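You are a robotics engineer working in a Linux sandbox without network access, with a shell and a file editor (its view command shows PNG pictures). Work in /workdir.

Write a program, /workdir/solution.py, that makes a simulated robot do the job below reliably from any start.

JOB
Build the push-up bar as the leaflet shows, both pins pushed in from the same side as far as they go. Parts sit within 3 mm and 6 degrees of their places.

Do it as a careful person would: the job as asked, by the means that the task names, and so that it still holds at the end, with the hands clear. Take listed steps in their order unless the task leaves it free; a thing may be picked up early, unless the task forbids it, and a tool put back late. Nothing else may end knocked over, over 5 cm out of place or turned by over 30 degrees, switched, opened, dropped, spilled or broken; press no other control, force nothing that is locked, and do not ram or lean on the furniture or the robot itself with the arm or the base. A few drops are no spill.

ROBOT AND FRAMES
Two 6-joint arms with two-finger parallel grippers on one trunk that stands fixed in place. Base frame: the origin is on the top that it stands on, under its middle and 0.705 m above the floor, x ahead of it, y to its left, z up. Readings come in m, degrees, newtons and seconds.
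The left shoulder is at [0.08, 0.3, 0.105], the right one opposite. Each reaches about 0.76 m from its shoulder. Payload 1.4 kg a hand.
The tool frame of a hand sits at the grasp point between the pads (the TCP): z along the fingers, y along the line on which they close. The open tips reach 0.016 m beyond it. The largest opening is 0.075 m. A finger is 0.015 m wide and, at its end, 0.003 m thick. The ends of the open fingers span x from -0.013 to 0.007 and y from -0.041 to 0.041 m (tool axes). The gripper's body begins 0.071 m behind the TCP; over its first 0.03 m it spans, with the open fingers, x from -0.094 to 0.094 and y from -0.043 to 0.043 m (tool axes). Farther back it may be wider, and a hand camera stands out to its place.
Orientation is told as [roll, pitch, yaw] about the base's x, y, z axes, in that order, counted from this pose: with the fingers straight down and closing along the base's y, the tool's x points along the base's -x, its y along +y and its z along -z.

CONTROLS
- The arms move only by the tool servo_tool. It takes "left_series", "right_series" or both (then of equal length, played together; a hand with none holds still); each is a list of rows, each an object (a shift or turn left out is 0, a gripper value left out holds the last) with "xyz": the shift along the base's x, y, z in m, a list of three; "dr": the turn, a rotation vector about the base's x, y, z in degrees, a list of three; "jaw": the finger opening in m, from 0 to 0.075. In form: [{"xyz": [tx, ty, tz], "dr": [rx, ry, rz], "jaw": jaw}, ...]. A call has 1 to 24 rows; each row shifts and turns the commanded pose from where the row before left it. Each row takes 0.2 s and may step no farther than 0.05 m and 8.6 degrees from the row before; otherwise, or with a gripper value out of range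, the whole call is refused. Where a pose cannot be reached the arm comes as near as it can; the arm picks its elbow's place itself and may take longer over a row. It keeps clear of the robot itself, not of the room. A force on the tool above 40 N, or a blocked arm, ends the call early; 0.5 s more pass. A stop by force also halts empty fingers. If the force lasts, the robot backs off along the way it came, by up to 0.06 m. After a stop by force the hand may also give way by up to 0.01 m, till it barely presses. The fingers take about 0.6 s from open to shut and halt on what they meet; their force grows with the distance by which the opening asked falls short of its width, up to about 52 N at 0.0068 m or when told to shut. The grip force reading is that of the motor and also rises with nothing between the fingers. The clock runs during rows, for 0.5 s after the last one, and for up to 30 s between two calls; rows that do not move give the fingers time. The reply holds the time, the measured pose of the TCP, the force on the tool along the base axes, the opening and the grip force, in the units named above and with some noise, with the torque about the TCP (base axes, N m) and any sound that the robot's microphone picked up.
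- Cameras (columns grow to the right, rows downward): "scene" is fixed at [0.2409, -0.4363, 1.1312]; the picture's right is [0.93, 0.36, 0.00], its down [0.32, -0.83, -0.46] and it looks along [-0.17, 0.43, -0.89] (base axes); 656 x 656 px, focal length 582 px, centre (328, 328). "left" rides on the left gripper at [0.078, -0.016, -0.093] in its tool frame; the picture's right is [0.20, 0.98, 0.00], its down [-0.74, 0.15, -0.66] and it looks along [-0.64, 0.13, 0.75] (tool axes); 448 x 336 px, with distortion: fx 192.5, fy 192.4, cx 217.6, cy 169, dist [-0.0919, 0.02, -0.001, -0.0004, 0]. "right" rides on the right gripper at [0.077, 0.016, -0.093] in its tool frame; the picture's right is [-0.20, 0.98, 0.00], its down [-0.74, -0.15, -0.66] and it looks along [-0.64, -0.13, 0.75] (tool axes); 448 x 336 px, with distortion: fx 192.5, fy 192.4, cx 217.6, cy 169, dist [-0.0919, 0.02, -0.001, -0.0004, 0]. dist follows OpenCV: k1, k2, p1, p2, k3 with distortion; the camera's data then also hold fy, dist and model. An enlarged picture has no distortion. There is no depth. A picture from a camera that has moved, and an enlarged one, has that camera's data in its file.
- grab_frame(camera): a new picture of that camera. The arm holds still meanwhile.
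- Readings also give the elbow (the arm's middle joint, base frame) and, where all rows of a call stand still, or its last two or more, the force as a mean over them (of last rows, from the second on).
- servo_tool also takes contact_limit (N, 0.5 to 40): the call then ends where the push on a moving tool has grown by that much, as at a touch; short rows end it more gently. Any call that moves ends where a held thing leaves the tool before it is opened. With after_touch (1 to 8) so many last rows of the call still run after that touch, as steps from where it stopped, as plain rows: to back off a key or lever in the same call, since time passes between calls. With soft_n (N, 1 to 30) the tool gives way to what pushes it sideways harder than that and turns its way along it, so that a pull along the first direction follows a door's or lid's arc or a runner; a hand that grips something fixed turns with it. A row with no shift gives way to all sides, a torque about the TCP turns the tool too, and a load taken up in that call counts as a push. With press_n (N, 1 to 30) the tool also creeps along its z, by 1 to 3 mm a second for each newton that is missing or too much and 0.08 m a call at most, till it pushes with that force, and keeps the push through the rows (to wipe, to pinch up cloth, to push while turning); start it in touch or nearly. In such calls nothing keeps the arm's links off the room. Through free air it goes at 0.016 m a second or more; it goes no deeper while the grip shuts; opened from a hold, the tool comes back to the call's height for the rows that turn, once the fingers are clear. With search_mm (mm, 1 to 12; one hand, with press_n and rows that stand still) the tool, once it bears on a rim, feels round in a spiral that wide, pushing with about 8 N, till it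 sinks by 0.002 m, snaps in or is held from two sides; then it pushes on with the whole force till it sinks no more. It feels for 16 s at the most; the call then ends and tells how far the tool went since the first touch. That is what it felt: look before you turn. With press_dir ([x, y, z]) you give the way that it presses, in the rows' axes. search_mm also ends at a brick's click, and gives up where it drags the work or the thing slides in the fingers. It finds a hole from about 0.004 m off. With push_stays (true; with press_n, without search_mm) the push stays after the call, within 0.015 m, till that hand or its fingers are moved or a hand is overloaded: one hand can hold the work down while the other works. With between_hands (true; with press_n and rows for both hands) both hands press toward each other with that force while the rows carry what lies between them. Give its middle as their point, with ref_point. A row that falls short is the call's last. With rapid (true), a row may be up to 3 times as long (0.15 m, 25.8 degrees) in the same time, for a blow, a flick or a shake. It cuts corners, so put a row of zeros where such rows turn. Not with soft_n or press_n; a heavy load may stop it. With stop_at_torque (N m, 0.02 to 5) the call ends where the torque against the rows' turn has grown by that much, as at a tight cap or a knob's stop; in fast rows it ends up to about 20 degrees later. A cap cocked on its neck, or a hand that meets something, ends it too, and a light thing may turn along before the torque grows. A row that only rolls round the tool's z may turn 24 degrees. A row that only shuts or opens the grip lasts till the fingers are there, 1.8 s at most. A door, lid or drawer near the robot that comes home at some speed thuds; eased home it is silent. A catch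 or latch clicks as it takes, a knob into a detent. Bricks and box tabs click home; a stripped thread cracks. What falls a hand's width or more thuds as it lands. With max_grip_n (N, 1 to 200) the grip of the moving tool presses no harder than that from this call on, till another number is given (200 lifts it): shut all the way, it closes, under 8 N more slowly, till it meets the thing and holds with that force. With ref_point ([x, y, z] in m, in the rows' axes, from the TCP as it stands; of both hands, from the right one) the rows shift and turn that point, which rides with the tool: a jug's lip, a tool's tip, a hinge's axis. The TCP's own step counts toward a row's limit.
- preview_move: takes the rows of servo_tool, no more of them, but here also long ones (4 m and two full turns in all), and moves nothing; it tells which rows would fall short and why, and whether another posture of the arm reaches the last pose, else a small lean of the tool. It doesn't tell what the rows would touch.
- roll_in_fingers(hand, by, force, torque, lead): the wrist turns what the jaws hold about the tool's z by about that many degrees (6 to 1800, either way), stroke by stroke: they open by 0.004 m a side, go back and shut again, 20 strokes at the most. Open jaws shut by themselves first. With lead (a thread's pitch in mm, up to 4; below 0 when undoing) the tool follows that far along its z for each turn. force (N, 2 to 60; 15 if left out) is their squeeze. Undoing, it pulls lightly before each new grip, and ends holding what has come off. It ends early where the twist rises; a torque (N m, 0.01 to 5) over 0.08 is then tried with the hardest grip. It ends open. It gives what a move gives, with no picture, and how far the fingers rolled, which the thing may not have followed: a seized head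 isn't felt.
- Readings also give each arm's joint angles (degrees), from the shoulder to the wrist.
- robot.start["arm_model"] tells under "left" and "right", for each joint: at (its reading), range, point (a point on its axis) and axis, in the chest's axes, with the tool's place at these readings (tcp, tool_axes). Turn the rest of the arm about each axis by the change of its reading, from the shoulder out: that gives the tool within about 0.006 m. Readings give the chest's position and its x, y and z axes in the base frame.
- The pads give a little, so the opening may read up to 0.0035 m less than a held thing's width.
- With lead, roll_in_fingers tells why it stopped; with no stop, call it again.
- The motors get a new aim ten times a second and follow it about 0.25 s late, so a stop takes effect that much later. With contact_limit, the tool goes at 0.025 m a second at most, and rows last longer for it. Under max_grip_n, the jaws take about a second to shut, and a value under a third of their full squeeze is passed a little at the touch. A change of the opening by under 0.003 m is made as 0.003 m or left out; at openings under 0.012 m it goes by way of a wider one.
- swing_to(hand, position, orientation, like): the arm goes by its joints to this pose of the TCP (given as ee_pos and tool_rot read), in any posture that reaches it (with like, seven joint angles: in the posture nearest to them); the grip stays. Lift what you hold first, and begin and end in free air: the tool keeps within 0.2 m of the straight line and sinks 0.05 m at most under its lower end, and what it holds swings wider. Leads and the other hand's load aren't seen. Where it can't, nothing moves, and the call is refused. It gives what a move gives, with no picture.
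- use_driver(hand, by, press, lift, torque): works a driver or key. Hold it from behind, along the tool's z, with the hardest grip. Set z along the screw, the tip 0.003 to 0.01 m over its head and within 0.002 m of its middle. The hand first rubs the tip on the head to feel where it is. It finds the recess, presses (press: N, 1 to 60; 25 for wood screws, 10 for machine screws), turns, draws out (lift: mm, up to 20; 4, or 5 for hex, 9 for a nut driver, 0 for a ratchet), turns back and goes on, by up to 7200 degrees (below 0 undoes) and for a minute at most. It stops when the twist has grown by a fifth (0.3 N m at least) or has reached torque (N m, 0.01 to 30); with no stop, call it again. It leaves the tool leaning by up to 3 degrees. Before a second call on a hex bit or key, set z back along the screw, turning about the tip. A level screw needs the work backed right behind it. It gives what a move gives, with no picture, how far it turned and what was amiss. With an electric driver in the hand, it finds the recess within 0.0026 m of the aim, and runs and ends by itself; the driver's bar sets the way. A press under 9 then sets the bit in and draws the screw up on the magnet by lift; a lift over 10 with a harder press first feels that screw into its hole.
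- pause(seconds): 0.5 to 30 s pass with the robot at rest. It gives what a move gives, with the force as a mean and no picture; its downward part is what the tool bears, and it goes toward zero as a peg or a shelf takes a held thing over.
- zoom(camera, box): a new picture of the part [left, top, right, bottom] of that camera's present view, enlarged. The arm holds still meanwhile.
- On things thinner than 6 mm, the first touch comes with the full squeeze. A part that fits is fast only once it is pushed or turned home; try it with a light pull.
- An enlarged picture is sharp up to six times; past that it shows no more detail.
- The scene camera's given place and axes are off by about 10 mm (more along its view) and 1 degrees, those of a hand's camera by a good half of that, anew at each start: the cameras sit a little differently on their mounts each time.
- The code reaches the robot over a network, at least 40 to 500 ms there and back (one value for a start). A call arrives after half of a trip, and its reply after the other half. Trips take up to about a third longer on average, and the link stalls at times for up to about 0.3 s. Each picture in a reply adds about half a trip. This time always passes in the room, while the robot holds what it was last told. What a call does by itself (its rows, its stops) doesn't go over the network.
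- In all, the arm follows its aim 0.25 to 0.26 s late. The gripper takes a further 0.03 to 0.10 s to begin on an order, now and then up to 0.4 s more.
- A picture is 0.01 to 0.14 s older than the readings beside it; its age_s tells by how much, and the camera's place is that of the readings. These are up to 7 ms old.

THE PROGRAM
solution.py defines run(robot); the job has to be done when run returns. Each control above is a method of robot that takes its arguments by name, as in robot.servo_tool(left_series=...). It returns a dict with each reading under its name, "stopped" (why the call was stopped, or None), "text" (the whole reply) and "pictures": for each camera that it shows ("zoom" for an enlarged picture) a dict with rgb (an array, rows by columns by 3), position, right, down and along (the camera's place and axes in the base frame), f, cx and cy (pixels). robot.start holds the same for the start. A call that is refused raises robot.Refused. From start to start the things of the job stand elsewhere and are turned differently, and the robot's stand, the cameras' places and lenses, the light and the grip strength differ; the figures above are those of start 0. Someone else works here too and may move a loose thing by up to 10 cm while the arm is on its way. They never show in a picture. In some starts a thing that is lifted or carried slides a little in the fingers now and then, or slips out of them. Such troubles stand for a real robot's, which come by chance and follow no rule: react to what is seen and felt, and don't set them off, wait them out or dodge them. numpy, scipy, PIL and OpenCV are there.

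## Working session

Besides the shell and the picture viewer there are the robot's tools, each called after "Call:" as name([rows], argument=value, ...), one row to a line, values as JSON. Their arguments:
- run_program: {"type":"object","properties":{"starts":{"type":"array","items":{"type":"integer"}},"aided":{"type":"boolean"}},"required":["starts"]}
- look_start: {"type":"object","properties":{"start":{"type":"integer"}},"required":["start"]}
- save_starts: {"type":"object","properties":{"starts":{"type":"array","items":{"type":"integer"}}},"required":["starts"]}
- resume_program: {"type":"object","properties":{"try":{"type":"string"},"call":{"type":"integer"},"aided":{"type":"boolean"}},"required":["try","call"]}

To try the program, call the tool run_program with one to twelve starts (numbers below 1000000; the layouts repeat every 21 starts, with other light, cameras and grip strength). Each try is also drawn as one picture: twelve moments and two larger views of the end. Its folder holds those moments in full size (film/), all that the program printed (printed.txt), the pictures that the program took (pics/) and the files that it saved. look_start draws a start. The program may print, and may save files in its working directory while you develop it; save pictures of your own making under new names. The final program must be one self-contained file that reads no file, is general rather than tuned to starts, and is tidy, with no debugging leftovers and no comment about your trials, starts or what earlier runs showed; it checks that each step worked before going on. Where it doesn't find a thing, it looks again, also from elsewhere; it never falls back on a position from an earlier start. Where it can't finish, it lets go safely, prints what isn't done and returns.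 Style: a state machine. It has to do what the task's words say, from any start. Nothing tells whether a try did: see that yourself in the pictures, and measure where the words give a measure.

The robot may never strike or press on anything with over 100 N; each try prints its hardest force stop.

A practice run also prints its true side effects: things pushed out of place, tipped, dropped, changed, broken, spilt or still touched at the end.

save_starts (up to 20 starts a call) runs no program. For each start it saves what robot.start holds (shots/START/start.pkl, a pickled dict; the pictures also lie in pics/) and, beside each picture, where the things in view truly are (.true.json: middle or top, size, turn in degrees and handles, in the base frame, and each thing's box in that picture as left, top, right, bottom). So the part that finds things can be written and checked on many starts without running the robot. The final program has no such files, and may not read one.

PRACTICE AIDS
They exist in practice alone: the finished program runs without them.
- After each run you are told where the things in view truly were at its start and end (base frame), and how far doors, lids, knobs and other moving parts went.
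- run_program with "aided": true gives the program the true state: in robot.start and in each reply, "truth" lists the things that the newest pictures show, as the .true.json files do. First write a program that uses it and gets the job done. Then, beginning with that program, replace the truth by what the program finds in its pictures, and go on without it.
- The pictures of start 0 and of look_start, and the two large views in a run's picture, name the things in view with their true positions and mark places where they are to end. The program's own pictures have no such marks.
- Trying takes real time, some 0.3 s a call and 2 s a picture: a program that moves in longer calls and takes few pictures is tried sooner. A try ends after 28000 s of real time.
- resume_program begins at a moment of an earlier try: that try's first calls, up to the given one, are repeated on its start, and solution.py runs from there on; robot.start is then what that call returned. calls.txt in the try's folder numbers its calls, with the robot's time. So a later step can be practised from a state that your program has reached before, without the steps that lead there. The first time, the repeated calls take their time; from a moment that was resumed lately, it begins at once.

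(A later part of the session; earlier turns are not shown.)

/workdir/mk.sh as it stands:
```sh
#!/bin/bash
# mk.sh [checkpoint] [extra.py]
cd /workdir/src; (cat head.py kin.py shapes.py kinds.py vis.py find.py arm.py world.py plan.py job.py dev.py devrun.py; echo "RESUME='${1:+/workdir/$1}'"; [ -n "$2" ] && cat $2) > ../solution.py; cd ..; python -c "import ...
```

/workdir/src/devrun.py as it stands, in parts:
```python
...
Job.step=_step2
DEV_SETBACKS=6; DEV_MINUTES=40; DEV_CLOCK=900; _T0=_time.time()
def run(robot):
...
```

```bash
cd /workdir; python tmp/sum.py 023; sed -i 's/DEV_SETBACKS=6; DEV_MINUTES=40; DEV_CLOCK=900/DEV_SETBACKS=8; DEV_MINUTES=160; DEV_CLOCK=1200/' src/devrun.py; cat src/world.py src/plan.py
```

```text
023_start10: S
  l upr>fir E 18/1.1 10/0.3 P 1.0 =1.0
  l upr>sec E 21/1.4 20/0.8 8/0.2 P 0.4 =0.6
  l gri>gri E 45/1.9 45/1.1 33/0.7 P 17.9 0.8 =0.7
  l pin>spo L =-0.1
  l pin>fir E 61/5.6 61/1.6 61/1.6 62/2.2 61/0.8 49/1.1 P 35.3 24.1 13.3 1.5 Pr =1.9 =0.2 =0.2
  l pin>spo L =-0.5
  l pin>sec E 61/0.7 50/0.7 P 37.8 25.9 14.7 1.7 Pr =1.5 =-0.0 =0.0 I BUILT
023_start12: S
  l upr>fir E 22/1.6 19/0.6 2/0.6 P 0.9 =0.6
  l upr>sec E 22/1.4 23/1.9 21/2.4 22/0.5 9/0.2 P 1.2 =0.8
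  l gri>gri E 40/1.6 43/2.5 44/1.9 44/1.4 33/1.2 P 20.3 6.3 1.0 =0.6
  l pin>spo L =0.1
  l pin>fir E 61/6.8 63/2.3 61/2.8 63/1.5 61/0.3 48/0.8 P 34.8 22.2 8.3 -0.5 Pr =0.2 =-0.0 =0.0
  l pin>spo L =-0.7
  l pin>sec E 60/1.1 50/0.3 P 37.5 25.1 13.1 0.1 !!dev time guard
023_start13: S
  l upr>fir E 23/2.3 16/1.4 16/0.2 1/0.7 P 0.9 =0.7
  l upr>sec E 22/1.7 22/0.3 8/0.1 P 0.9 =0.7
  l gri>gri E 39/2.6 44/0.6 32/0.9 P 18.9 9.0 2.8 1.3 =-0.1
  l pin>spo L =0.2
  l pin>fir E 62/7.7 62/2.3 60/2.2 61/0.6 55/2.0 59/1.7 61/1.3 55/2.2 59/2.0 62/0.6 48/1.2 P 33.4 19.2 4.6 -0.8 Pr =0.9 =0.2 =0.1
  l pin>spo L =0.2
  l pin>sec !!dev time guard
023_start14: S
  l upr>fir E 22/1.9 21/0.2 8/0.4 P 0.5 =0.6
  l upr>sec E 21/1.3 20/1.1 17/2.2 20/0.7 8/0.1 P 1.2 =0.9
  l gri>gri E 43/1.2 30/0.4 P 14.8 1.1 =0.9
  l pin>spo L =0.2
  l pin>fir E 62/4.9 62/2.7 60/2.2 60/2.1 62/0.4 48/0.8 P 35.1 21.9 9.4 0.3 Pr =0.5 =-0.4 =-0.1
  l pin>spo L (miss#227 tool) !!#227 not seen as expected: tool L =-0.2
  l pin>sec E 60/1.8 61/0.2 48/0.4 P !!dev time guard


# -------------------------------------------------------------------- world

FLAT = spread((0.8, 0.8, 0.2), (0.05, 0.05, 0.3))
WOBBLY = spread(0.5, (1.0, 0.8, 0.8))
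IN_PLACE = spread((2, 2, 1.5), 2)
LYING = spread((3, 3, 0.4), (0.5, 0.5, 3))      # in the base frame
LEANING = spread(4, 6)
IN_FINGERS = spread((2.5, 1.5, 2.5), (1.2, 3.5, 1.2))
SLID = spread((6, 1.5, 6), (1.5, 12, 1.5))
STEADY = spread(0.5, 0.25)
SEEN, CLEARLY_SEEN = 0.55, 0.85     # shares of a thing's edges that a picture bears out
PIXELS_PER_M = 2400


def around(point, radius):
    return point + corners(*[(-radius, radius)] * 3)


class World:
    """The robot and the things as they are believed to stand, kept in line with pictures."""

    def __init__(self, robot):
        self.robot = robot
        self.arms = {hand: Arm(robot, hand) for hand in SIDE}
        self.lens = robot.start["pictures"]["scene"]
        self.eye = Body("scene", local=camera_pose(self.lens))
        self.stand = Body("stand", stand_shape())
        self.sole, self.tray = Thing(sole_kind()), Thing(tray_kind())
        self.parts = [Thing(kind, holder, self.tray) for kind in (upright_kind(), bar_kind(), pin_kind())
                      for holder in kind.holders]
        self.sole.lies = self.tray.lies = True
        self.known = set(self.parts)

    def things(self):
        """The things whose places are known."""
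        return [thing for thing in (self.sole, self.tray, *self.parts)
                if all(link in self.known for link in thing.chain() if isinstance(link, Thing))]

    def family(self, body):
        return [thing for thing in self.things() if body in thing.chain()]

    def machine(self):
        return [self.stand, *self.arms["left"].bodies, *self.arms["right"].bodies]

    def blockers(self):
        return self.machine() + self.things()

    def play(self, thing):
        """How far a thing that is not held may be from where it is believed to be."""
        axes = block_diag(*[thing.pose[:3, :3]] * 2)
        return axes.T @ LYING @ axes if thing.lies else IN_PLACE

    def ground(self, points):
        """Heights of the flat tops under some points."""
        tops = Solids([self.stand, *(thing for thing in (self.sole, self.tray) if thing in self.known)])
        return np.max([z * (tops.distance(level(points[:, :2], z - 0.001)) < 0)
                       for z in (TRAY_FLOOR, RACK_TOP, SOLE_HEIGHT)], axis=0)

    # ---- taking pictures

    def zoom(self, points, arm=None):
        """A picture of these points, by the arm's camera or else the scene camera."""
        camera, lens = (arm.camera, arm.lens) if arm else (self.eye, self.lens)
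        size = np.array(lens["rgb"].shape[1::-1])
        rays = np.clip(project(camera, 1.0, 0.0, points)[0], -1.4, 1.4)
        rays *= 1 + lens.get("dist", [0.0])[0] * (rays ** 2).sum(1, keepdims=True).clip(0, 1.5)
        pixels = np.clip(rays * lens["f"] + [lens["cx"], lens["cy"]], 0, size)
        low, high = pixels.min(0), pixels.max(0)
        needed = 1.15 * ((high - low) / size).max() + 0.03
        fine_enough = lens["f"] / np.linalg.norm(points.mean(0) - camera.pose[:3, 3]) / PIXELS_PER_M
        span = np.floor(size * np.clip(max(needed, fine_enough), 0.17, 1))
        corner = np.floor(np.clip((low + high - span) / 2, 0, size - span))
        box = [int(v) for v in (*corner, *(corner + span))]
        return Picture(self.robot.zoom(camera=camera.name, box=box)["pictures"]["zoom"], camera)

    def overview(self):
        return Picture(self.robot.grab_frame(camera="scene")["pictures"]["scene"], self.eye)

    def sees(self, pictures, *bodies):
        """Whether the pictures show the bodies where they are believed to be (None: not in view)."""
        blockers = self.blockers()
        shares, counts = np.array([support([picture], bodies, blockers) for picture in pictures]).T
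        if counts.sum() <= 15:
            return None
        return bool(shares @ counts > SEEN * counts.sum() - 3 and (shares[counts > 60] > 0.35).all())

    # ---- fitting

    def look(self, arms, points, loose):
        """Takes pictures of the points and fits the hands, the sole, the tray and the loose bodies.
        Returns the hands and loose bodies that the pictures do not bear out."""
        pictures = [self.zoom(points, arm) for arm in arms]
        if Solids(self.machine()).hide(self.eye, points).mean() < 0.75:
            pictures.append(self.zoom(points))
        return self.refit(arms, pictures, loose)

    def refit(self, arms, pictures, loose):
        things, tools = self.things(), [arm.tool for arm in arms]
        free = {arm.tool: arm.drift.doubt(arm.q) for arm in arms}
        free |= {thing: FLAT for thing in (self.sole, self.tray) if thing in things} | loose
        fixed = [body for body in (self.stand, *things)
                 if not any(arm.tool in body.chain() for arm in self.arms.values())]
        own = {body: self.family(body) or [body, self.sole] for body in free}
        before = {body: body.local for body in free}
        bodies = list(dict.fromkeys(itertools.chain(fixed, *(own[body] for body in loose))))
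        doubts = Match(pictures, bodies, free, self.blockers(), (self.sole, self.tray)).doubts
        verdicts = {body: self.sees(pictures, *own[body]) for body in free if body not in tools}
        verdicts |= {tool: self.sees([picture], *fixed) for tool, picture in zip(tools, pictures)}
        missing = [body for body in (*tools, *loose) if verdicts[body] is False]
        for body in free:
            if not verdicts[body] or any(other in loose for other in missing):
                body.local = before[body]
            elif body in tools:
                arms[tools.index(body)].learn(doubts[body])
        return missing

    def aim_scene_camera(self):
        """Corrects the scene camera's place by the arms' base plates."""
        picture, machine, prior = self.overview(), self.machine(), self.eye.local
        Match([picture], [self.stand], {self.eye: spread((7, 7, 12), 0.9)}, machine)
        if support([picture], [self.stand], machine)[0] < SEEN:
            self.eye.local = prior

    def aim_hand_camera(self, arm, pictures):
        """Corrects a hand camera's place on its mount by the fingers."""
        hand = [arm.tool, *arm.fingers]
        Match(pictures, arm.fingers, {arm.camera: spread((3.5, 3.5, 7), 0.5)}, hand)
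        if support(pictures, arm.fingers, hand)[0] < SEEN:
            arm.camera.local = arm.mount

    def level(self, pictures, loose):
        """Lays the sole and the tray flat, where they and the loose bodies suit the pictures best."""
        things = [thing for thing in (self.sole, self.tray) if thing in self.known]
        free = {thing: spread((10, 10, 0.05), (0.02, 0.02, 2)) for thing in things} | loose
        priors = {body: body.local for body in free}
        for thing in things:
            where = thing.pose
            heading = spin(EZ, math.degrees(math.atan2(where[1, 0], where[0, 0])))
            priors[thing] = shifted(heading @ thing.kind.restings[0], where[:3, 3] * [1, 1, 0])
        fit(pictures, [self.stand, *self.things()], free, self.blockers(), (4, 4, 4, 3, 2, 2, 2), priors)

    # ---- finding

    def confirm(self, thing):
        """Whether a thing has a known place, and the scene camera shows nothing against it."""
        if thing not in self.things():
            return False
        was, pictures = thing.local, [self.zoom(thing.cloud())]
        Match(pictures, [thing], {thing: self.play(thing)}, self.blockers())
        verdict = self.sees(pictures, thing)
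        if not verdict or gap(was, thing.local)[0] < 0.001:
            thing.local = was
        return verdict is not False

    def find(self, thing, picture, centre, radius, arm=None, hints=()):
        """Seeks a thing around a point of the picture, and makes sure of it in a closer picture,
        which is returned (None if it is not found). Hints are further poses to try."""
        was, parent, found = thing.pose, thing.parent, []
        for where, thing.lies in self.guesses(thing, picture, centre, radius, hints):
            thing.place(nearest_twin(thing.kind, where, was))
            closer, family = self.zoom(thing.cloud(), arm), self.family(thing)
            if thing.lies and thing in self.parts:
                self.bed(thing, closer)
            else:
                Match([closer], family, {thing: self.play(thing) + spread(3, 0.4)}, self.blockers())
            if (self.sees([closer], *family) and colour_match(closer, thing, self.blockers()) > 0.2
                    and not self.doubles(thing)):
                found.append((support([closer], family, self.blockers())[0], thing.pose, thing.lies, closer))
                if found[-1][0] > CLEARLY_SEEN or thing not in self.parts:
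                    break
        if not found:
            thing.place(was, parent)
            self.known.discard(thing)
            return None
        _, thing.local, thing.lies, closer = max(found, key=lambda item: item[0])
        return closer

    def guesses(self, thing, picture, centre, radius, hints):
        """The few poses of a thing that suit a picture best, each with whether it lies loose."""
        self.known.discard(thing)
        small = thing in self.parts
        places = propose(picture, thing, leanings(thing.kind) if radius < 0.1 else thing.kind.restings,
                         centre, radius, self.ground if small else lambda _: 0.0, self.covers(thing))
        for where in places[:3]:
            middle = pose(apply(where, thing.shape.middle()))
            places.append(middle @ spin(EZ, 180) @ inv(middle) @ where)
        self.known.add(thing)
        family, ranked = self.family(thing), []
        for k, where in enumerate([*places, *hints]):
            thing.place(where)
            thing.lies = k < len(places) or not small
            doubt = 4 * self.play(thing)
            if thing.lies and small:
                self.rest(thing, picture.camera)
                doubt += spread(0, 3)
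            fit([picture], family, {thing: doubt}, self.blockers(), (4, 3, 2, 2), spacing=3.0)
            share, count = support([picture], family, self.blockers())
            merit = share * count / (count + 5) + 0.3 * colour_match(picture, thing, self.blockers())
            if not self.doubles(thing):
                ranked.append((merit, thing.pose, thing.lies))
        return distinct(thing.kind, [guess[1:] for guess in sorted(ranked, key=lambda guess: -guess[0])], 4)

    def covers(self, thing):
        """The bodies whose pictures are not to be taken for a thing's."""
        return self.machine() + [other for other in self.things() if other.kind is thing.kind and other is not thing]

    def doubles(self, thing):
        """Whether a thing has been put where another of its kind is."""
        return any(other is not thing and other.kind is thing.kind
                   and np.linalg.norm(other.cloud().mean(0) - thing.cloud().mean(0)) < 0.012 for other in self.things())

    def rest(self, part, camera):
        """Slides a loose part along a camera's line of sight until it lies on what is under it."""
        cloud, ray, edges = part.cloud(), (part.pose - camera.pose)[:3, 3], part.shape.edges
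        skin = apply(part.pose, np.linspace(edges[:, :3], edges[:, 3:6], 3, endpoint=False).reshape(-1, 3))
        floor = np.min([self.ground(cloud + shift) for shift in level(rectangle(0.008, 0.008), 0)], axis=0)
        others, lift = Solids([self.stand, *set(self.things()) - {part}]), (floor - cloud[:, 2]).max()
        sunk = 0.0025
        while others.distance(skin + lift * ray / ray[2]).min() < -sunk:
            lift, sunk = lift + 0.001, 0.0005
        part.place(shifted(part.pose, lift * ray / ray[2]))

    def bed(self, part, picture):
        """Fits a loose part to a picture. It may lie flat or lean on something."""
        blockers, best = self.blockers(), (-1.0, None)
        for doubt in (self.play(part) + spread(3, 0.4), LEANING):
            Match([picture], [part], {part: doubt}, blockers)
            for _ in range(2):
                self.rest(part, picture.camera)
                fit([picture], [part], {part: self.play(part) + spread(0, 1)}, blockers, (3, 2))
            share = support([picture], [part], blockers)[0]
            if share > best[0] + 0.05:
                best = (share, part.pose)
            if share > CLEARLY_SEEN:
                break
        part.local = best[1]
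        ups = [(resting @ twin)[2, :3] for resting in part.kind.restings for twin in part.kind.twins]
        part.lies = (ups @ part.pose[2, :3]).max() > math.cos(math.radians(3))

# ----------------------------------------------------------------- planning

LIFT = 0.038            # how far a part is lifted out of its holder
HOVER = 0.026           # how far a part stands off from the mouth of its seat
FAIR = 0.1              # the rating from which no better plan is sought
DETOUR = 0.25           # what laying a part down counts against a plan


def hand_probes():
    """Balls that cover a shut hand: place, radius, the room wanted round them, and their finger."""
    rows = []
    for side in (-1, 1):
        sections = finger_sections(side)
        for a, b in zip(sections, sections[1:]):
            for share, across in itertools.product((0, 0.34, 0.67), (0, 0.5)):
                ring = a + share * (b - a)
                for point in ring + across * (np.roll(ring, 1, 0) - ring):
                    rows.append([*point, 0, np.interp(point[2], [-0.05, 0, 0.01], [0.008, 0.003, 0.0015]), side])
    balls = [(corners(np.linspace(-0.082, 0, 5), np.linspace(-0.033, 0.033, 4), [-0.073]), 0.014),
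             (corners([-0.044], [0], np.linspace(-0.11, -0.17, 3)), 0.032),
             (corners(np.linspace(0, 0.06, 4), [0], [-0.12]), 0.012),
             (corners([0.086], [-0.016, 0.016], [-0.104]), 0.02)]
    return np.array(rows + [[*point, radius, 0.012, 0] for points, radius in balls for point in points])


HAND_PROBES = hand_probes()
FOREARM_PROBES = corners(np.linspace(0, FOREARM, 7), [0], [FOREARM_RISE])
WRIST_PROBES = np.array([[0, 0, -0.035], [0.06, 0, -WRIST_LINK]])


def stand_off(kind, grasp):
    """How far the hand stands back from a grasp, for its fingertips to be well clear of the part."""
    points = apply(inv(grasp.pose), kind.shape.edges[:, :3])
    return max(0.055, 0.034 - points[np.abs(points[:, 0]) < 0.025, 2].min(initial=0))


@dataclass(eq=False)
class Seat:
    """Where a part is to go. It travels down the body's z, the last stretch of that in the fit."""
    name: str
    kind: Kind
    body: Body
    depth: float = 0.0                              # the length of the fit
    span: float = 0.0                               # half the part's extent along x, where it enters
    snug: float = 0.0025                            # the gap that may be left
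    marks: list = field(default_factory=list)       # the places of parts on which the seat depends
    lying: np.ndarray = field(default_factory=lambda: np.eye(4))     # the part's pose in the body
    part: Thing = None

    def back(self, distance):
        """The part's pose that far short of home."""
        return self.body.pose @ pose(distance * EZ) @ self.lying

    def offset(self, part):
        """How far a part is short of home, its leading end to the side, and how it is turned."""
        home = self.back(0)
        where = nearest_twin(self.kind, part.pose, home)
        ends = corners((-self.span, self.span), [0], [-self.depth])
        misses = apply(inv(self.body.pose) @ where @ inv(self.lying), ends) - ends
        turned = gap(home, where)[1]
        if not self.span:
            turned = math.degrees(math.acos(min(1.0, home[:3, 2] @ where[:3, 2])))
        return misses[:, 2].max(), np.hypot(*misses[:, :2].T).max(), turned

    def is_entered_by(self, part):
        short, aside, turned = self.offset(part)
        return -0.004 < short < self.depth - 0.004 and aside < 0.008 and turned < 8

    def is_filled_by(self, part):
        short, aside, turned = self.offset(part)
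        return -0.003 < short < self.snug + 0.001 and aside < 0.004 and turned < 5

    def take(self, part):
        part.parent, part.local, part.lies = self.body, self.lying, not self.depth


class Planner:
    """Rates poses of one arm among some bodies and beside its mate: 1 is ample, below 0 impossible."""

    def __init__(self, arm, bodies, mate):
        self.arm, self.room, self.mate = arm, Solids(bodies), Solids(mate)

    def rate_joints(self, q, tool, width, load=(), wanted=1.0):
        foot, upper, fore, wrist, _ = links(self.arm.hand, q)
        probes = HAND_PROBES
        hand = apply(tool, probes[:, :3] + np.outer(probes[:, 5], EY) * width / 2)
        points = np.vstack([hand, apply(fore, FOREARM_PROBES), apply(wrist, WRIST_PROBES),
                            apply(tool, np.reshape(load, (-1, 3)))])
        radii = np.r_[probes[:, 3], np.full(9, 0.04), np.zeros(len(load))]
        needs = np.r_[probes[:, 4], np.full(9, 0.012), np.full(len(load), 0.004)].clip(0.004 * (wanted - 1))
        clear = np.minimum(self.room.distance(points), points[:, 2]) - radii
        own = apply(inv(upper), hand)
        own[:, 2] -= own[:, 2].clip(-SHOULDER_UP, UPPER_ARM)
        own_clear = min((np.linalg.norm(own, axis=1) - probes[:, 3]).min() - 0.05,
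                        (self.mate.distance(points) - radii).min() - 0.012)
        return min(1.0, (clear / needs).min(), own_clear / max(0.02, wanted / 400), (joint_margin(q) - 2) / 8)

    def rate(self, tools, width, floor=0.0):
        """The worst rating of some poses; gives up once it is no better than the floor."""
        worst = 1.0
        for tool in tools:
            if tool[2, 2] > 0.3 or joint_margin(inverse(self.arm.hand, tool)) < -4:
                return -1.0
            q = self.arm.joints_for(tool, 1)
            worst = min(worst, -1.0 if q is None else self.rate_joints(q, tool, width))
            if worst <= floor:
                break
        return worst

    def dislike(self, tool):
        """What counts against a tool pose: one finger under the other, and repeated failures near it."""
        gaps = (gap(tool, failure) for failure in self.arm.failures)
        failures = sum(math.exp(-(distance / 0.04) ** 2 - (angle / 25) ** 2) for distance, angle in gaps)
        return 0.25 * abs(tool[2, 1]) + min(1.0, 0.5 * max(0.0, failures - 1))

    def best_twin(self, kind, grasp, places):
        """The rating of a grasp at all these places of a part, and the twin that serves best."""
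        best, back = (-1.0, None), pose(-stand_off(kind, grasp) * EZ)
        for twin in kind.twins:
            tools = [place @ twin @ grasp.pose for place in places]
            dislike = self.dislike(tools[0])
            if 1 - dislike > best[0]:
                floor = max(best[0] + dislike, 0)
                rating = self.rate([*tools, tools[0] @ back], grasp.opening, floor)
                if rating > floor:
                    rating = min(rating, self.rate(tools[:1], grasp.width) + 0.5)
                if rating > 0.15 and rating - dislike > best[0]:
                    best = (rating - dislike, twin)
        return best

    def pick(self, kind, where, grasp):
        return self.best_twin(kind, grasp, [where, shifted(where, LIFT * EZ)])

    def put(self, seat, grasp):
        return self.best_twin(seat.kind, grasp, [seat.back(0), seat.back(seat.depth + HOVER)])

    def takes(self, part):
        grasps = part.kind.grasps + ([] if part.parent else part.kind.makeshifts)
        return [Plan(rating - grasp.cost, self, grasp, twin) for grasp in grasps
                for rating, twin in [self.pick(part.kind, part.pose, grasp)] if twin is not None]

    def gives(self, seat):
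        return [Plan(rating - grasp.cost, self, grasp, twin) for grasp in seat.kind.grasps
                for rating, twin in [self.put(seat, grasp)] if twin is not None]

    def route(self, goal, width, load=()):
        """Joint angles that lead to the goal, arching over whatever is in the way."""
        start, shares, best = self.arm.q, np.linspace(0, 1, 17)[1:], (-9.0, None)
        for lift, lead in itertools.product((0, 8, 16, 26, 38), (0.0, 0.12)):
            eased = np.clip((shares - lead) / (1 - 2 * lead), 0, 1)
            arch = np.minimum(1, np.minimum(shares, 1 - shares) / 0.25)
            path = start + np.outer(eased, goal - start) + np.outer(arch, [0, -lift, -0.2 * lift, 0, 0, 0])
            path = np.clip(path, JOINT_LOW + 2, JOINT_HIGH - 2)
            rating = min(self.rate_joints(q, nudged(forward(self.arm.hand, q), self.arm.drift.error(q)),
                                          width, load, 1 + 5 * height)
                         + max(0, (10 - joint_margin(q)) / 8)
                         for q, height in zip(path[:-1], arch))
            best = max(best, (rating - lift / 200, path), key=lambda item: item[0])
            if rating > 0.95:
                break
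        if best[0] < min(0, self.rate_joints(start, self.arm.tool.pose, width, load)) - 0.2:
            raise Setback("no clear way for the %s arm" % self.arm.hand)
        return best[1]

    def viewpoints(self, point, cost):
        """Yields joint angles at which the hand's camera has a point in view and the arm has
        ample room, in the order of the cost, which is asked of the camera and the joint angles.
        Those that cost 3 or more are of no use."""
        arm, chance, views = self.arm, np.random.default_rng(0), []
        across, down, depth = chance.uniform([-0.7, -0.6, 0.17], [0.7, 0.4, 0.42], (30000, 3)).T
        seen = apply(arm.camera.pose, np.c_[across * depth, down * depth, depth])
        hand, margins = Solids([arm.tool, *arm.fingers]), 0.12 * np.vstack([np.eye(3), -np.eye(3)])
        hidden = np.any([hand.hide(arm.camera, seen + np.outer(depth, shift)) for shift in margins], axis=0)
        seen = apply(inv(arm.tool.pose), seen[~hidden])
        turns = chance.uniform([0, 0, 0], [360, 85, 360], (len(seen), 3))
        for frame, offset in zip(Rotation.from_euler("zyz", turns, degrees=True).as_matrix() @ TOOL_DOWN, seen):
            tool = pose(point - frame @ offset, frame)
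            q = inverse(arm.hand, tool)
            if joint_margin(q) > 10:
                views.append((cost(Body("camera", local=tool @ arm.camera.local), q), q, tool))
        for price, q, tool in sorted(views, key=lambda view: view[0]):
            if price < 3 and self.rate_joints(q, tool, arm.width, (), 10) > 0.95:
                yield q


@dataclass
class Plan:
    rating: float
    planner: Planner
    grasp: Grasp
    twin: np.ndarray        # of the part, as it is picked
    target: Seat = None


def best_first(plans):
    return sorted(filter(None, plans), key=lambda plan: -plan.rating)


def best_of(plans, rate, most=None):
    """The best of some plans once a further pose is rated too (None if none passes)."""
    best = None
    for plan in best_first(plans)[:most]:
        if best and plan.rating <= best.rating:
            break
        rating, twin = rate(plan.planner, plan.grasp)
        if twin is not None:
            best = best_first([best, replace(plan, rating=min(plan.rating, rating - plan.grasp.cost))])[0]
    return best


def plan_to(target, takes, most=None):
    """The best of the ways to take a part that also bring it to the target."""
    plan = best_of(takes, lambda planner, grasp: planner.put(target, grasp), most)
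    return plan and replace(plan, target=target)


def plan_detour(places, takes, gives=None):
    """The best way to lay a part down, and so that it can be gripped anew in one of the given ways.
    Each place is a list of spots; later places are tried only while no good way is known."""
    plans = []
    for spots in places if takes and gives != [] else []:
        for spot in spots:
            kind, most = spot.kind, 300 // len(spot.kind.twins) + 8
            again = gives and best_of(gives, lambda planner, grasp: planner.pick(kind, spot.back(0), grasp), most)
            plan = plan_to(spot, takes, most + 8) if again or not gives else None
            if plan:
                plans.append(replace(plan, rating=min(plan.rating, (again or plan).rating) - DETOUR))
        if any(plan.rating > FAIR - DETOUR for plan in plans):
            break
    return next(iter(best_first(plans)), None)
```

```bash
cd /workdir; ./mk.sh
```

```text
(no output)
```

Call:
run_program(starts=[15,16,19,21,23,26,27,39])

```text
start 15: the program ran to its end; ended at 456 s after 310 calls; force stops 0; side effects: none; picture: runs/024_start15/film.png
truly, at the start (base frame, m): bar sole middle [0.175, -0.031, 0.012], turned 47.0 degrees; grip bar middle [0.445, 0.173, 0.022], turned 41.0 degrees; bar upright middle [0.294, 0.186, 0.063], turned 41.0 degrees; locking pin middle [0.402, 0.282, 0.041], turned 41.0 degrees; bar upright middle [0.346, 0.232, 0.063], turned 41.0 degrees; locking pin middle [0.451, 0.325, 0.041], turned 41.0 degrees; bar tray middle [0.409, 0.214, 0.014], turned 41.0 degrees; coffee pad middle [0.371, 0.513, 0.018], turned 135.0 degrees; coffee pad middle [0.371, 0.513, 0.006], turned 135.0 degrees; coffee mill middle [0.516, 0.502,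 0.083], turned 45.0 degrees; coffee mill crank middle [0.564, 0.549, 0.198], turned to 0.0 degrees (shut 0.0, open 360.0); coffee dripper middle [0.333, 0.626, 0.159], turned -55.0 degrees; coffee carafe middle [0.335, 0.623, 0.058], turned -55.0 degrees; cup of coffee beans middle [0.544, 0.629, 0.035], turned 135.0 degrees; mug middle [0.662, 0.583, 0.046], turned -75.0 degrees
truly, at the end (base frame, m): bar sole middle [0.175, -0.031, 0.012], turned 47.0 degrees; grip bar middle [0.175, -0.031, 0.102], turned 47.0 degrees; bar upright middle [0.103, -0.107, 0.066], turned -133.0 degrees; locking pin middle [0.107, -0.111, 0.101], turned -133.0 degrees; bar upright middle [0.247, 0.046, 0.066], turned 46.0 degrees; locking pin middle [0.251, 0.042, 0.101], turned -134.0 degrees; coffee dripper middle [0.333, 0.626, 0.159], turned -55.0 degrees; coffee carafe middle [0.335, 0.623, 0.058], turned -55.0 degrees; coffee pad middle [0.371, 0.513, 0.018], turned 135.0 degrees; coffee pad middle [0.371, 0.513, 0.006], turned 135.0 degrees; coffee mill crank middle [0.564, 0.549, 0.198], turned to 0.0 degrees (shut 0.0, open 360.0); coffee mill middle [0.516, 0.502, 0.083], turned 45.0 degrees; coffee mill drawer middle [0.532, 0.486, 0.032], slid to 0.0 (shut 0.0, open 0.075); cup of coffee beans middle [0.544, 0.629, 0.035], turned 135.0 degrees; bar tray middle [0.409, 0.214, 0.014], turned 41.0 degrees
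truly, parts that move: coffee mill crank turns from 0 (shut) to 360 (open) degrees: 0 at the start, 0 to 0 on the way, 0 at the end; coffee mill drawer slides from 0 (shut) to 75 (open) mm: 0 at the start, 0 to 0 on the way, 0 at the end
The push-up bar is built, with both pins pushed home from the same side.

start 16: the program ran to its end; ended at 480 s after 320 calls; force stops 0; side effects: none; picture: runs/024_start16/film.png
truly, at the start (base frame, m): bar sole middle [0.235, 0.0, 0.012], turned 38.0 degrees; grip bar middle [0.483, 0.196, 0.022], turned 45.0 degrees; bar upright middle [0.331, 0.199, 0.063], turned 45.0 degrees; locking pin middle [0.433, 0.302, 0.041], turned 45.0 degrees; bar upright middle [0.379, 0.248, 0.064], turned 45.0 degrees; locking pin middle [0.479, 0.348, 0.041], turned 45.0 degrees; bar tray middle [0.444, 0.235, 0.014], turned 45.0 degrees; coffee pad middle [0.407, 0.548, 0.018], turned 135.0 degrees; coffee pad middle [0.407, 0.548, 0.006], turned 135.0 degrees; coffee mill middle [0.552, 0.537, 0.083], turned 45.0 degrees; coffee mill crank middle [0.599, 0.585, 0.198], turned to 0.0 degrees (shut 0.0, open 360.0); coffee carafe middle [0.37, 0.658, 0.058], turned -55.0 degrees; cup of coffee beans middle [0.58, 0.665, 0.035], turned 135.0 degrees
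truly, at the end (base frame, m): bar sole middle [0.235, 0.0, 0.012], turned 38.0 degrees; grip bar middle [0.235, 0.001, 0.102], turned 38.0 degrees; bar upright middle [0.152, -0.064, 0.066], turned -142.0 degrees; locking pin middle [0.155, -0.068, 0.101], turned 38.0 degrees; bar upright middle [0.318, 0.065, 0.066], turned 37.0 degrees; locking pin middle [0.321, 0.06, 0.101], turned 37.0 degrees; coffee carafe middle [0.37, 0.658, 0.058], turned -55.0 degrees; coffee pad middle [0.407, 0.548, 0.018], turned 135.0 degrees; coffee pad middle [0.407, 0.548, 0.006], turned 135.0 degrees; coffee mill middle [0.552, 0.537, 0.083], turned 45.0 degrees; coffee mill crank middle [0.599, 0.585, 0.198], turned to 0.0 degrees (shut 0.0, open 360.0); bar tray middle [0.444, 0.235, 0.014], turned 45.0 degrees; cup of coffee beans middle [0.58, 0.665, 0.035], turned 135.0 degrees
truly, parts that move: coffee mill crank turns from 0 (shut) to 360 (open) degrees: 0 at the start, 0 to 0 on the way, 0 at the end; coffee mill drawer slides from 0 (shut) to 75 (open) mm: 0 at the start, 0 to 0 on the way, 0 at the end
The push-up bar is built, with both pins pushed home from the same side.

start 19: the program ran to its end; ended at 492 s after 339 calls; force stops 0; side effects: none; picture: runs/024_start19/film.png
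truly, at the start (base frame, m): bar sole middle [0.218, 0.035, 0.012], turned 32.0 degrees; grip bar middle [0.518, 0.231, 0.022], turned 45.0 degrees; bar upright middle [0.366, 0.235, 0.063], turned 45.0 degrees; locking pin middle [0.469, 0.337, 0.041], turned 45.0 degrees; bar upright middle [0.416, 0.284, 0.063], turned 45.0 degrees; locking pin middle [0.515, 0.383, 0.041], turned 45.0 degrees; bar tray middle [0.479, 0.27, 0.014], turned 45.0 degrees; coffee pad middle [0.442, 0.583, 0.018], turned 135.0 degrees; coffee pad middle [0.442, 0.583, 0.006], turned 135.0 degrees; coffee mill middle [0.587, 0.573, 0.083], turned 45.0 degrees; coffee mill drawer middle [0.603, 0.557, 0.032], slid to 0.0 (shut 0.0, open 0.075); coffee mill crank middle [0.634, 0.62, 0.198], turned to 0.0 degrees (shut 0.0, open 360.0); coffee dripper middle [0.404, 0.696, 0.159], turned -55.0 degrees; coffee carafe middle [0.406, 0.693, 0.058], turned -55.0 degrees
truly, at the end (base frame, m): bar sole middle [0.218, 0.035, 0.012], turned 32.0 degrees; grip bar middle [0.218, 0.035, 0.102], turned 32.0 degrees; bar upright middle [0.129, -0.021, 0.066], turned -147.0 degrees; locking pin middle [0.132, -0.026, 0.101], turned 34.0 degrees; bar upright middle [0.307, 0.091, 0.066], turned 32.0 degrees; locking pin middle [0.31, 0.086, 0.101], turned 32.0 degrees; coffee dripper middle [0.404, 0.696, 0.159], turned -55.0 degrees; coffee carafe middle [0.406, 0.693, 0.058], turned -55.0 degrees; coffee pad middle [0.442, 0.583, 0.018], turned 135.0 degrees; coffee pad middle [0.442, 0.583, 0.006], turned 135.0 degrees; coffee mill middle [0.587, 0.573, 0.083], turned 45.0 degrees; coffee mill crank middle [0.634, 0.62, 0.198], turned to 0.0 degrees (shut 0.0, open 360.0); bar tray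 middle [0.479, 0.27, 0.014], turned 45.0 degrees; coffee mill drawer middle [0.603, 0.557, 0.032], slid to 0.0 (shut 0.0, open 0.075)
truly, parts that move: coffee mill drawer slides from 0 (shut) to 75 (open) mm: 0 at the start, 0 to 0 on the way, 0 at the end; coffee mill crank turns from 0 (shut) to 360 (open) degrees: 0 at the start, 0 to 0 on the way, 0 at the end
  SETBACK #103 Setback the left arm was stopped: stopped in row 8 (left hand): the held thing left the tool; the commanded pose is now the measured one
The push-up bar is built, with both pins pushed home from the same side.

start 21: the program ran to its end; ended at 619 s after 267 calls; force stops 0; side effects: pb bar is still touched; picture: runs/024_start21/film.png
truly, at the start (base frame, m): bar sole middle [0.178, -0.058, 0.012], turned 48.0 degrees; grip bar middle [0.44, 0.164, 0.022], turned 33.0 degrees; bar upright middle [0.292, 0.2, 0.063], turned 33.0 degrees; locking pin middle [0.414, 0.278, 0.041], turned 33.0 degrees; bar upright middle [0.351, 0.238, 0.063], turned 33.0 degrees; locking pin middle [0.469, 0.314, 0.041], turned 33.0 degrees; bar tray middle [0.41, 0.211, 0.014], turned 33.0 degrees; coffee pad middle [0.371, 0.513, 0.018], turned 135.0 degrees; coffee pad middle [0.371, 0.513, 0.006], turned 135.0 degrees; coffee mill middle [0.516, 0.502, 0.083], turned 45.0 degrees; coffee mill drawer middle [0.532, 0.486, 0.032], slid to 0.0 (shut 0.0, open 0.075); coffee mill crank middle [0.564, 0.549, 0.198], turned to 0.0 degrees (shut 0.0, open 360.0); coffee dripper middle [0.333, 0.626, 0.159], turned -55.0 degrees; coffee carafe middle [0.335, 0.623, 0.058], turned -55.0 degrees; cup of coffee beans middle [0.544, 0.629, 0.035], turned 135.0 degrees; mug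 middle [0.662, 0.583, 0.046], turned -75.0 degrees
truly, at the end (base frame, m): bar sole middle [0.179, -0.058, 0.012], turned 48.0 degrees; grip bar middle [0.199, -0.032, 0.146], turned 48.0 degrees; bar upright middle [0.108, -0.136, 0.066], turned -132.0 degrees; locking pin middle [0.414, 0.279, 0.041], turned 33.0 degrees; bar upright middle [0.249, 0.019, 0.066], turned 48.0 degrees; locking pin middle [0.469, 0.314, 0.041], turned 33.0 degrees; bar tray middle [0.41, 0.211, 0.014], turned 33.0 degrees
truly, parts that move: coffee mill drawer slides from 0 (shut) to 75 (open) mm: 0 at the start, 0 to 0 on the way, 0 at the end; coffee mill crank turns from 0 (shut) to 360 (open) degrees: 0 at the start, 0 to 0 on the way, 0 at the end
  SETBACK #58 Setback the left arm cannot reach there
  SETBACK #113 Setback the left arm was stopped: stopped in row 12 (left hand): the held thing left the tool; the commanded pose is now the measured one
  SETBACK #137 Setback not seen as expected: grip bar
  SETBACK #152 Setback not seen as expected: tool, grip bar
  SETBACK #170 Setback not seen as expected: grip bar
  SETBACK #189 Setback not seen as expected: grip bar
  SETBACK #207 Setback not seen as expected: grip bar
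  SETBACK #238 Setback not seen as expected: tool, grip bar
  SETBACK #267 Setback not seen as expected: hold

start 23: the program ran to its end; ended at 503 s after 315 calls; force stops 0; side effects: none; picture: runs/024_start23/film.png
truly, at the start (base frame, m): bar sole middle [0.24, 0.066, 0.012], turned 74.0 degrees; grip bar middle [0.518, 0.231, 0.022], turned 45.0 degrees; bar upright middle [0.366, 0.235, 0.063], turned 45.0 degrees; locking pin middle [0.469, 0.337, 0.041], turned 45.0 degrees; bar upright middle [0.416, 0.284, 0.063], turned 45.0 degrees; locking pin middle [0.515, 0.383, 0.041], turned 45.0 degrees; bar tray middle [0.479, 0.27, 0.014], turned 45.0 degrees; coffee pad middle [0.442, 0.583, 0.018], turned 135.0 degrees; coffee pad middle [0.442, 0.583, 0.006], turned 135.0 degrees; coffee mill middle [0.587, 0.573, 0.083], turned 45.0 degrees; coffee mill drawer middle [0.603, 0.557, 0.032], slid to 0.0 (shut 0.0, open 0.075); coffee mill crank middle [0.634, 0.62, 0.198], turned to 0.0 degrees (shut 0.0, open 360.0); coffee dripper middle [0.404, 0.696, 0.159], turned -55.0 degrees; coffee carafe middle [0.406, 0.693, 0.058], turned -55.0 degrees
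truly, at the end (base frame, m): bar sole middle [0.241, 0.066, 0.012], turned 74.0 degrees; grip bar middle [0.24, 0.066, 0.102], turned -106.0 degrees; bar upright middle [0.21, -0.035, 0.066], turned -106.0 degrees; locking pin middle [0.216, -0.037, 0.101], turned -106.0 degrees; bar upright middle [0.27, 0.167, 0.066], turned 73.0 degrees; locking pin middle [0.276, 0.165, 0.101], turned -108.0 degrees; coffee dripper middle [0.404, 0.696, 0.159], turned -55.0 degrees; coffee pad middle [0.442, 0.583, 0.018], turned 135.0 degrees; coffee carafe middle [0.406, 0.693, 0.058], turned -55.0 degrees; coffee pad middle [0.442, 0.583, 0.006], turned 135.0 degrees; coffee mill middle [0.587, 0.573, 0.083], turned 45.0 degrees; bar tray middle [0.479, 0.27, 0.014], turned 45.0 degrees; coffee mill crank middle [0.634, 0.62, 0.198], turned to 0.0 degrees (shut 0.0, open 360.0); coffee mill drawer middle [0.603, 0.557, 0.032], slid to 0.0 (shut 0.0, open 0.075)
truly, parts that move: coffee mill drawer slides from 0 (shut) to 75 (open) mm: 0 at the start, 0 to 0 on the way, 0 at the end; coffee mill crank turns from 0 (shut) to 360 (open) degrees: 0 at the start, 0 to 0 on the way, 0 at the end
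The push-up bar is built, with both pins pushed home from the same side.

start 26: the program ran to its end; ended at 530 s after 331 calls; force stops 0; side effects: none; picture: runs/024_start26/film.png
truly, at the start (base frame, m): bar sole middle [0.16, -0.044, 0.012], turned 35.0 degrees; grip bar middle [0.451, 0.163, 0.022], turned 50.0 degrees; bar upright middle [0.3, 0.153, 0.063], turned 50.0 degrees; locking pin middle [0.393, 0.264, 0.041], turned 50.0 degrees; bar upright middle [0.345, 0.207, 0.063], turned 50.0 degrees; locking pin middle [0.435, 0.314, 0.041], turned 50.0 degrees; bar tray middle [0.409, 0.198, 0.014], turned 50.0 degrees; coffee pad middle [0.371, 0.513, 0.018], turned 135.0 degrees; coffee pad middle [0.371, 0.513, 0.006], turned 135.0 degrees; coffee mill middle [0.516, 0.502, 0.083], turned 45.0 degrees; coffee mill crank middle [0.564, 0.549, 0.198], turned to 0.0 degrees (shut 0.0, open 360.0); coffee carafe middle [0.335, 0.623, 0.058], turned -55.0 degrees; coffee dripper middle [0.333, 0.626, 0.159], turned -55.0 degrees; cup of coffee beans middle [0.544, 0.629, 0.035], turned 135.0 degrees; mug middle [0.662, 0.583, 0.046], turned -75.0 degrees
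truly, at the end (base frame, m): bar sole middle [0.16, -0.045, 0.012], turned 35.0 degrees; grip bar middle [0.159, -0.044, 0.102], turned 35.0 degrees; bar upright middle [0.074, -0.105, 0.066], turned -145.0 degrees; locking pin middle [0.077, -0.11, 0.101], turned -145.0 degrees; bar upright middle [0.245, 0.016, 0.066], turned 35.0 degrees; locking pin middle [0.249, 0.012, 0.101], turned 35.0 degrees; coffee dripper middle [0.333, 0.626, 0.159], turned -55.0 degrees; coffee carafe middle [0.335, 0.623, 0.058], turned -55.0 degrees; coffee pad middle [0.371, 0.513, 0.018], turned 135.0 degrees; coffee pad middle [0.371, 0.513, 0.006], turned 135.0 degrees; coffee mill middle [0.516, 0.502, 0.083], turned 45.0 degrees; coffee mill crank middle [0.564, 0.549, 0.198], turned to 0.0 degrees (shut 0.0, open 360.0); coffee mill drawer middle [0.532, 0.486, 0.032], slid to 0.0 (shut 0.0, open 0.075)
truly, parts that move: coffee mill crank turns from 0 (shut) to 360 (open) degrees: 0 at the start, 0 to 0 on the way, 0 at the end; coffee mill drawer slides from 0 (shut) to 75 (open) mm: 0 at the start, 0 to 0 on the way, 0 at the end
  SETBACK #56 Setback the left arm cannot reach there
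The push-up bar is built, with both pins pushed home from the same side.

start 27: the program ran to its end; ended at 484 s after 306 calls; force stops 0; side effects: none; picture: runs/024_start27/film.png
truly, at the start (base frame, m): bar sole middle [0.183, 0.0, 0.012], turned 45.0 degrees; grip bar middle [0.462, 0.158, 0.022], turned 47.0 degrees; bar upright middle [0.31, 0.157, 0.063], turned 47.0 degrees; locking pin middle [0.409, 0.263, 0.041], turned 47.0 degrees; bar upright middle [0.358, 0.208, 0.063], turned 47.0 degrees; locking pin middle [0.453, 0.31, 0.041], turned 47.0 degrees; bar tray middle [0.422, 0.196, 0.014], turned 47.0 degrees; coffee pad middle [0.371, 0.513, 0.018], turned 135.0 degrees; coffee pad middle [0.371, 0.513, 0.006], turned 135.0 degrees; coffee mill middle [0.516, 0.502, 0.083], turned 45.0 degrees; coffee mill crank middle [0.564, 0.549, 0.198], turned to 0.0 degrees (shut 0.0, open 360.0); coffee dripper middle [0.333, 0.626, 0.159], turned -55.0 degrees; coffee carafe middle [0.335, 0.623, 0.058], turned -55.0 degrees; cup of coffee beans middle [0.544, 0.629, 0.035], turned 135.0 degrees
truly, at the end (base frame, m): bar sole middle [0.183, 0.0, 0.012], turned 45.0 degrees; grip bar middle [0.183, 0.0, 0.102], turned 45.0 degrees; bar upright middle [0.109, -0.074, 0.066], turned -135.0 degrees; locking pin middle [0.113, -0.078, 0.101], turned -135.0 degrees; bar upright middle [0.257, 0.074, 0.066], turned 45.0 degrees; locking pin middle [0.261, 0.07, 0.101], turned 45.0 degrees; coffee dripper middle [0.333, 0.626, 0.159], turned -55.0 degrees; coffee carafe middle [0.335, 0.623, 0.058], turned -55.0 degrees; coffee pad middle [0.371, 0.513, 0.018], turned 135.0 degrees; coffee pad middle [0.371, 0.513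, 0.006], turned 135.0 degrees; coffee mill crank middle [0.564, 0.549, 0.198], turned to 0.0 degrees (shut 0.0, open 360.0); coffee mill middle [0.516, 0.502, 0.083], turned 45.0 degrees; coffee mill drawer middle [0.532, 0.486, 0.032], slid to 0.0 (shut 0.0, open 0.075); cup of coffee beans middle [0.544, 0.629, 0.035], turned 135.0 degrees; bar tray middle [0.422, 0.196, 0.014], turned 47.0 degrees
truly, parts that move: coffee mill crank turns from 0 (shut) to 360 (open) degrees: 0 at the start, 0 to 0 on the way, 0 at the end; coffee mill drawer slides from 0 (shut) to 75 (open) mm: 0 at the start, 0 to 0 on the way, 0 at the end
The push-up bar is built, with both pins pushed home from the same side.

start 39: the program ran to its end; ended at 669 s after 371 calls; force stops 0; side effects: none; picture: runs/024_start39/film.png
truly, at the start (base frame, m): bar sole middle [0.151, -0.054, 0.012], turned 30.0 degrees; grip bar middle [0.463, 0.156, 0.022], turned 38.0 degrees; bar upright middle [0.312, 0.177, 0.063], turned 38.0 degrees; locking pin middle [0.426, 0.267, 0.041], turned 38.0 degrees; bar upright middle [0.367, 0.221, 0.063], turned 38.0 degrees; locking pin middle [0.477, 0.308, 0.041], turned 38.0 degrees; bar tray middle [0.429, 0.199, 0.014], turned 38.0 degrees; coffee pad middle [0.371, 0.513, 0.018], turned 135.0 degrees; coffee pad middle [0.371, 0.513, 0.006], turned 135.0 degrees; coffee mill middle [0.516, 0.502, 0.083], turned 45.0 degrees; coffee mill crank middle [0.564, 0.549, 0.198], turned to 0.0 degrees (shut 0.0, open 360.0); coffee dripper middle [0.333, 0.626, 0.159], turned -55.0 degrees; coffee carafe middle [0.335, 0.623, 0.058], turned -55.0 degrees; cup of coffee beans middle [0.544, 0.629, 0.035], turned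 135.0 degrees
truly, at the end (base frame, m): bar sole middle [0.151, -0.054, 0.012], turned 30.0 degrees; grip bar middle [0.15, -0.053, 0.102], turned 30.0 degrees; bar upright middle [0.06, -0.107, 0.066], turned -150.0 degrees; locking pin middle [0.063, -0.112, 0.101], turned 30.0 degrees; bar upright middle [0.241, 0.0, 0.066], turned 30.0 degrees; locking pin middle [0.244, -0.005, 0.101], turned 30.0 degrees; coffee dripper middle [0.333, 0.626, 0.159], turned -55.0 degrees; coffee carafe middle [0.335, 0.623, 0.058], turned -55.0 degrees; coffee pad middle [0.371, 0.513, 0.018], turned 135.0 degrees; coffee pad middle [0.371, 0.513, 0.006], turned 135.0 degrees; coffee mill crank middle [0.564, 0.549, 0.198], turned to 0.0 degrees (shut 0.0, open 360.0); coffee mill middle [0.516, 0.502, 0.083], turned 45.0 degrees
truly, parts that move: coffee mill crank turns from 0 (shut) to 360 (open) degrees: 0 at the start, 0 to 0 on the way, 0 at the end; coffee mill drawer slides from 0 (shut) to 75 (open) mm: 0 at the start, 0 to 0 on the way, 0 at the end
  SETBACK #88 Setback the left arm was stopped: stopped in row 7 (left hand): the held thing left the tool; the commanded pose is now the measured one
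  SETBACK #272 Setback the left arm was stopped: stopped in row 6 (left hand): the held thing left the tool; the commanded pose is now the measured one
The push-up bar is built, with both pins pushed home from the same side.
```

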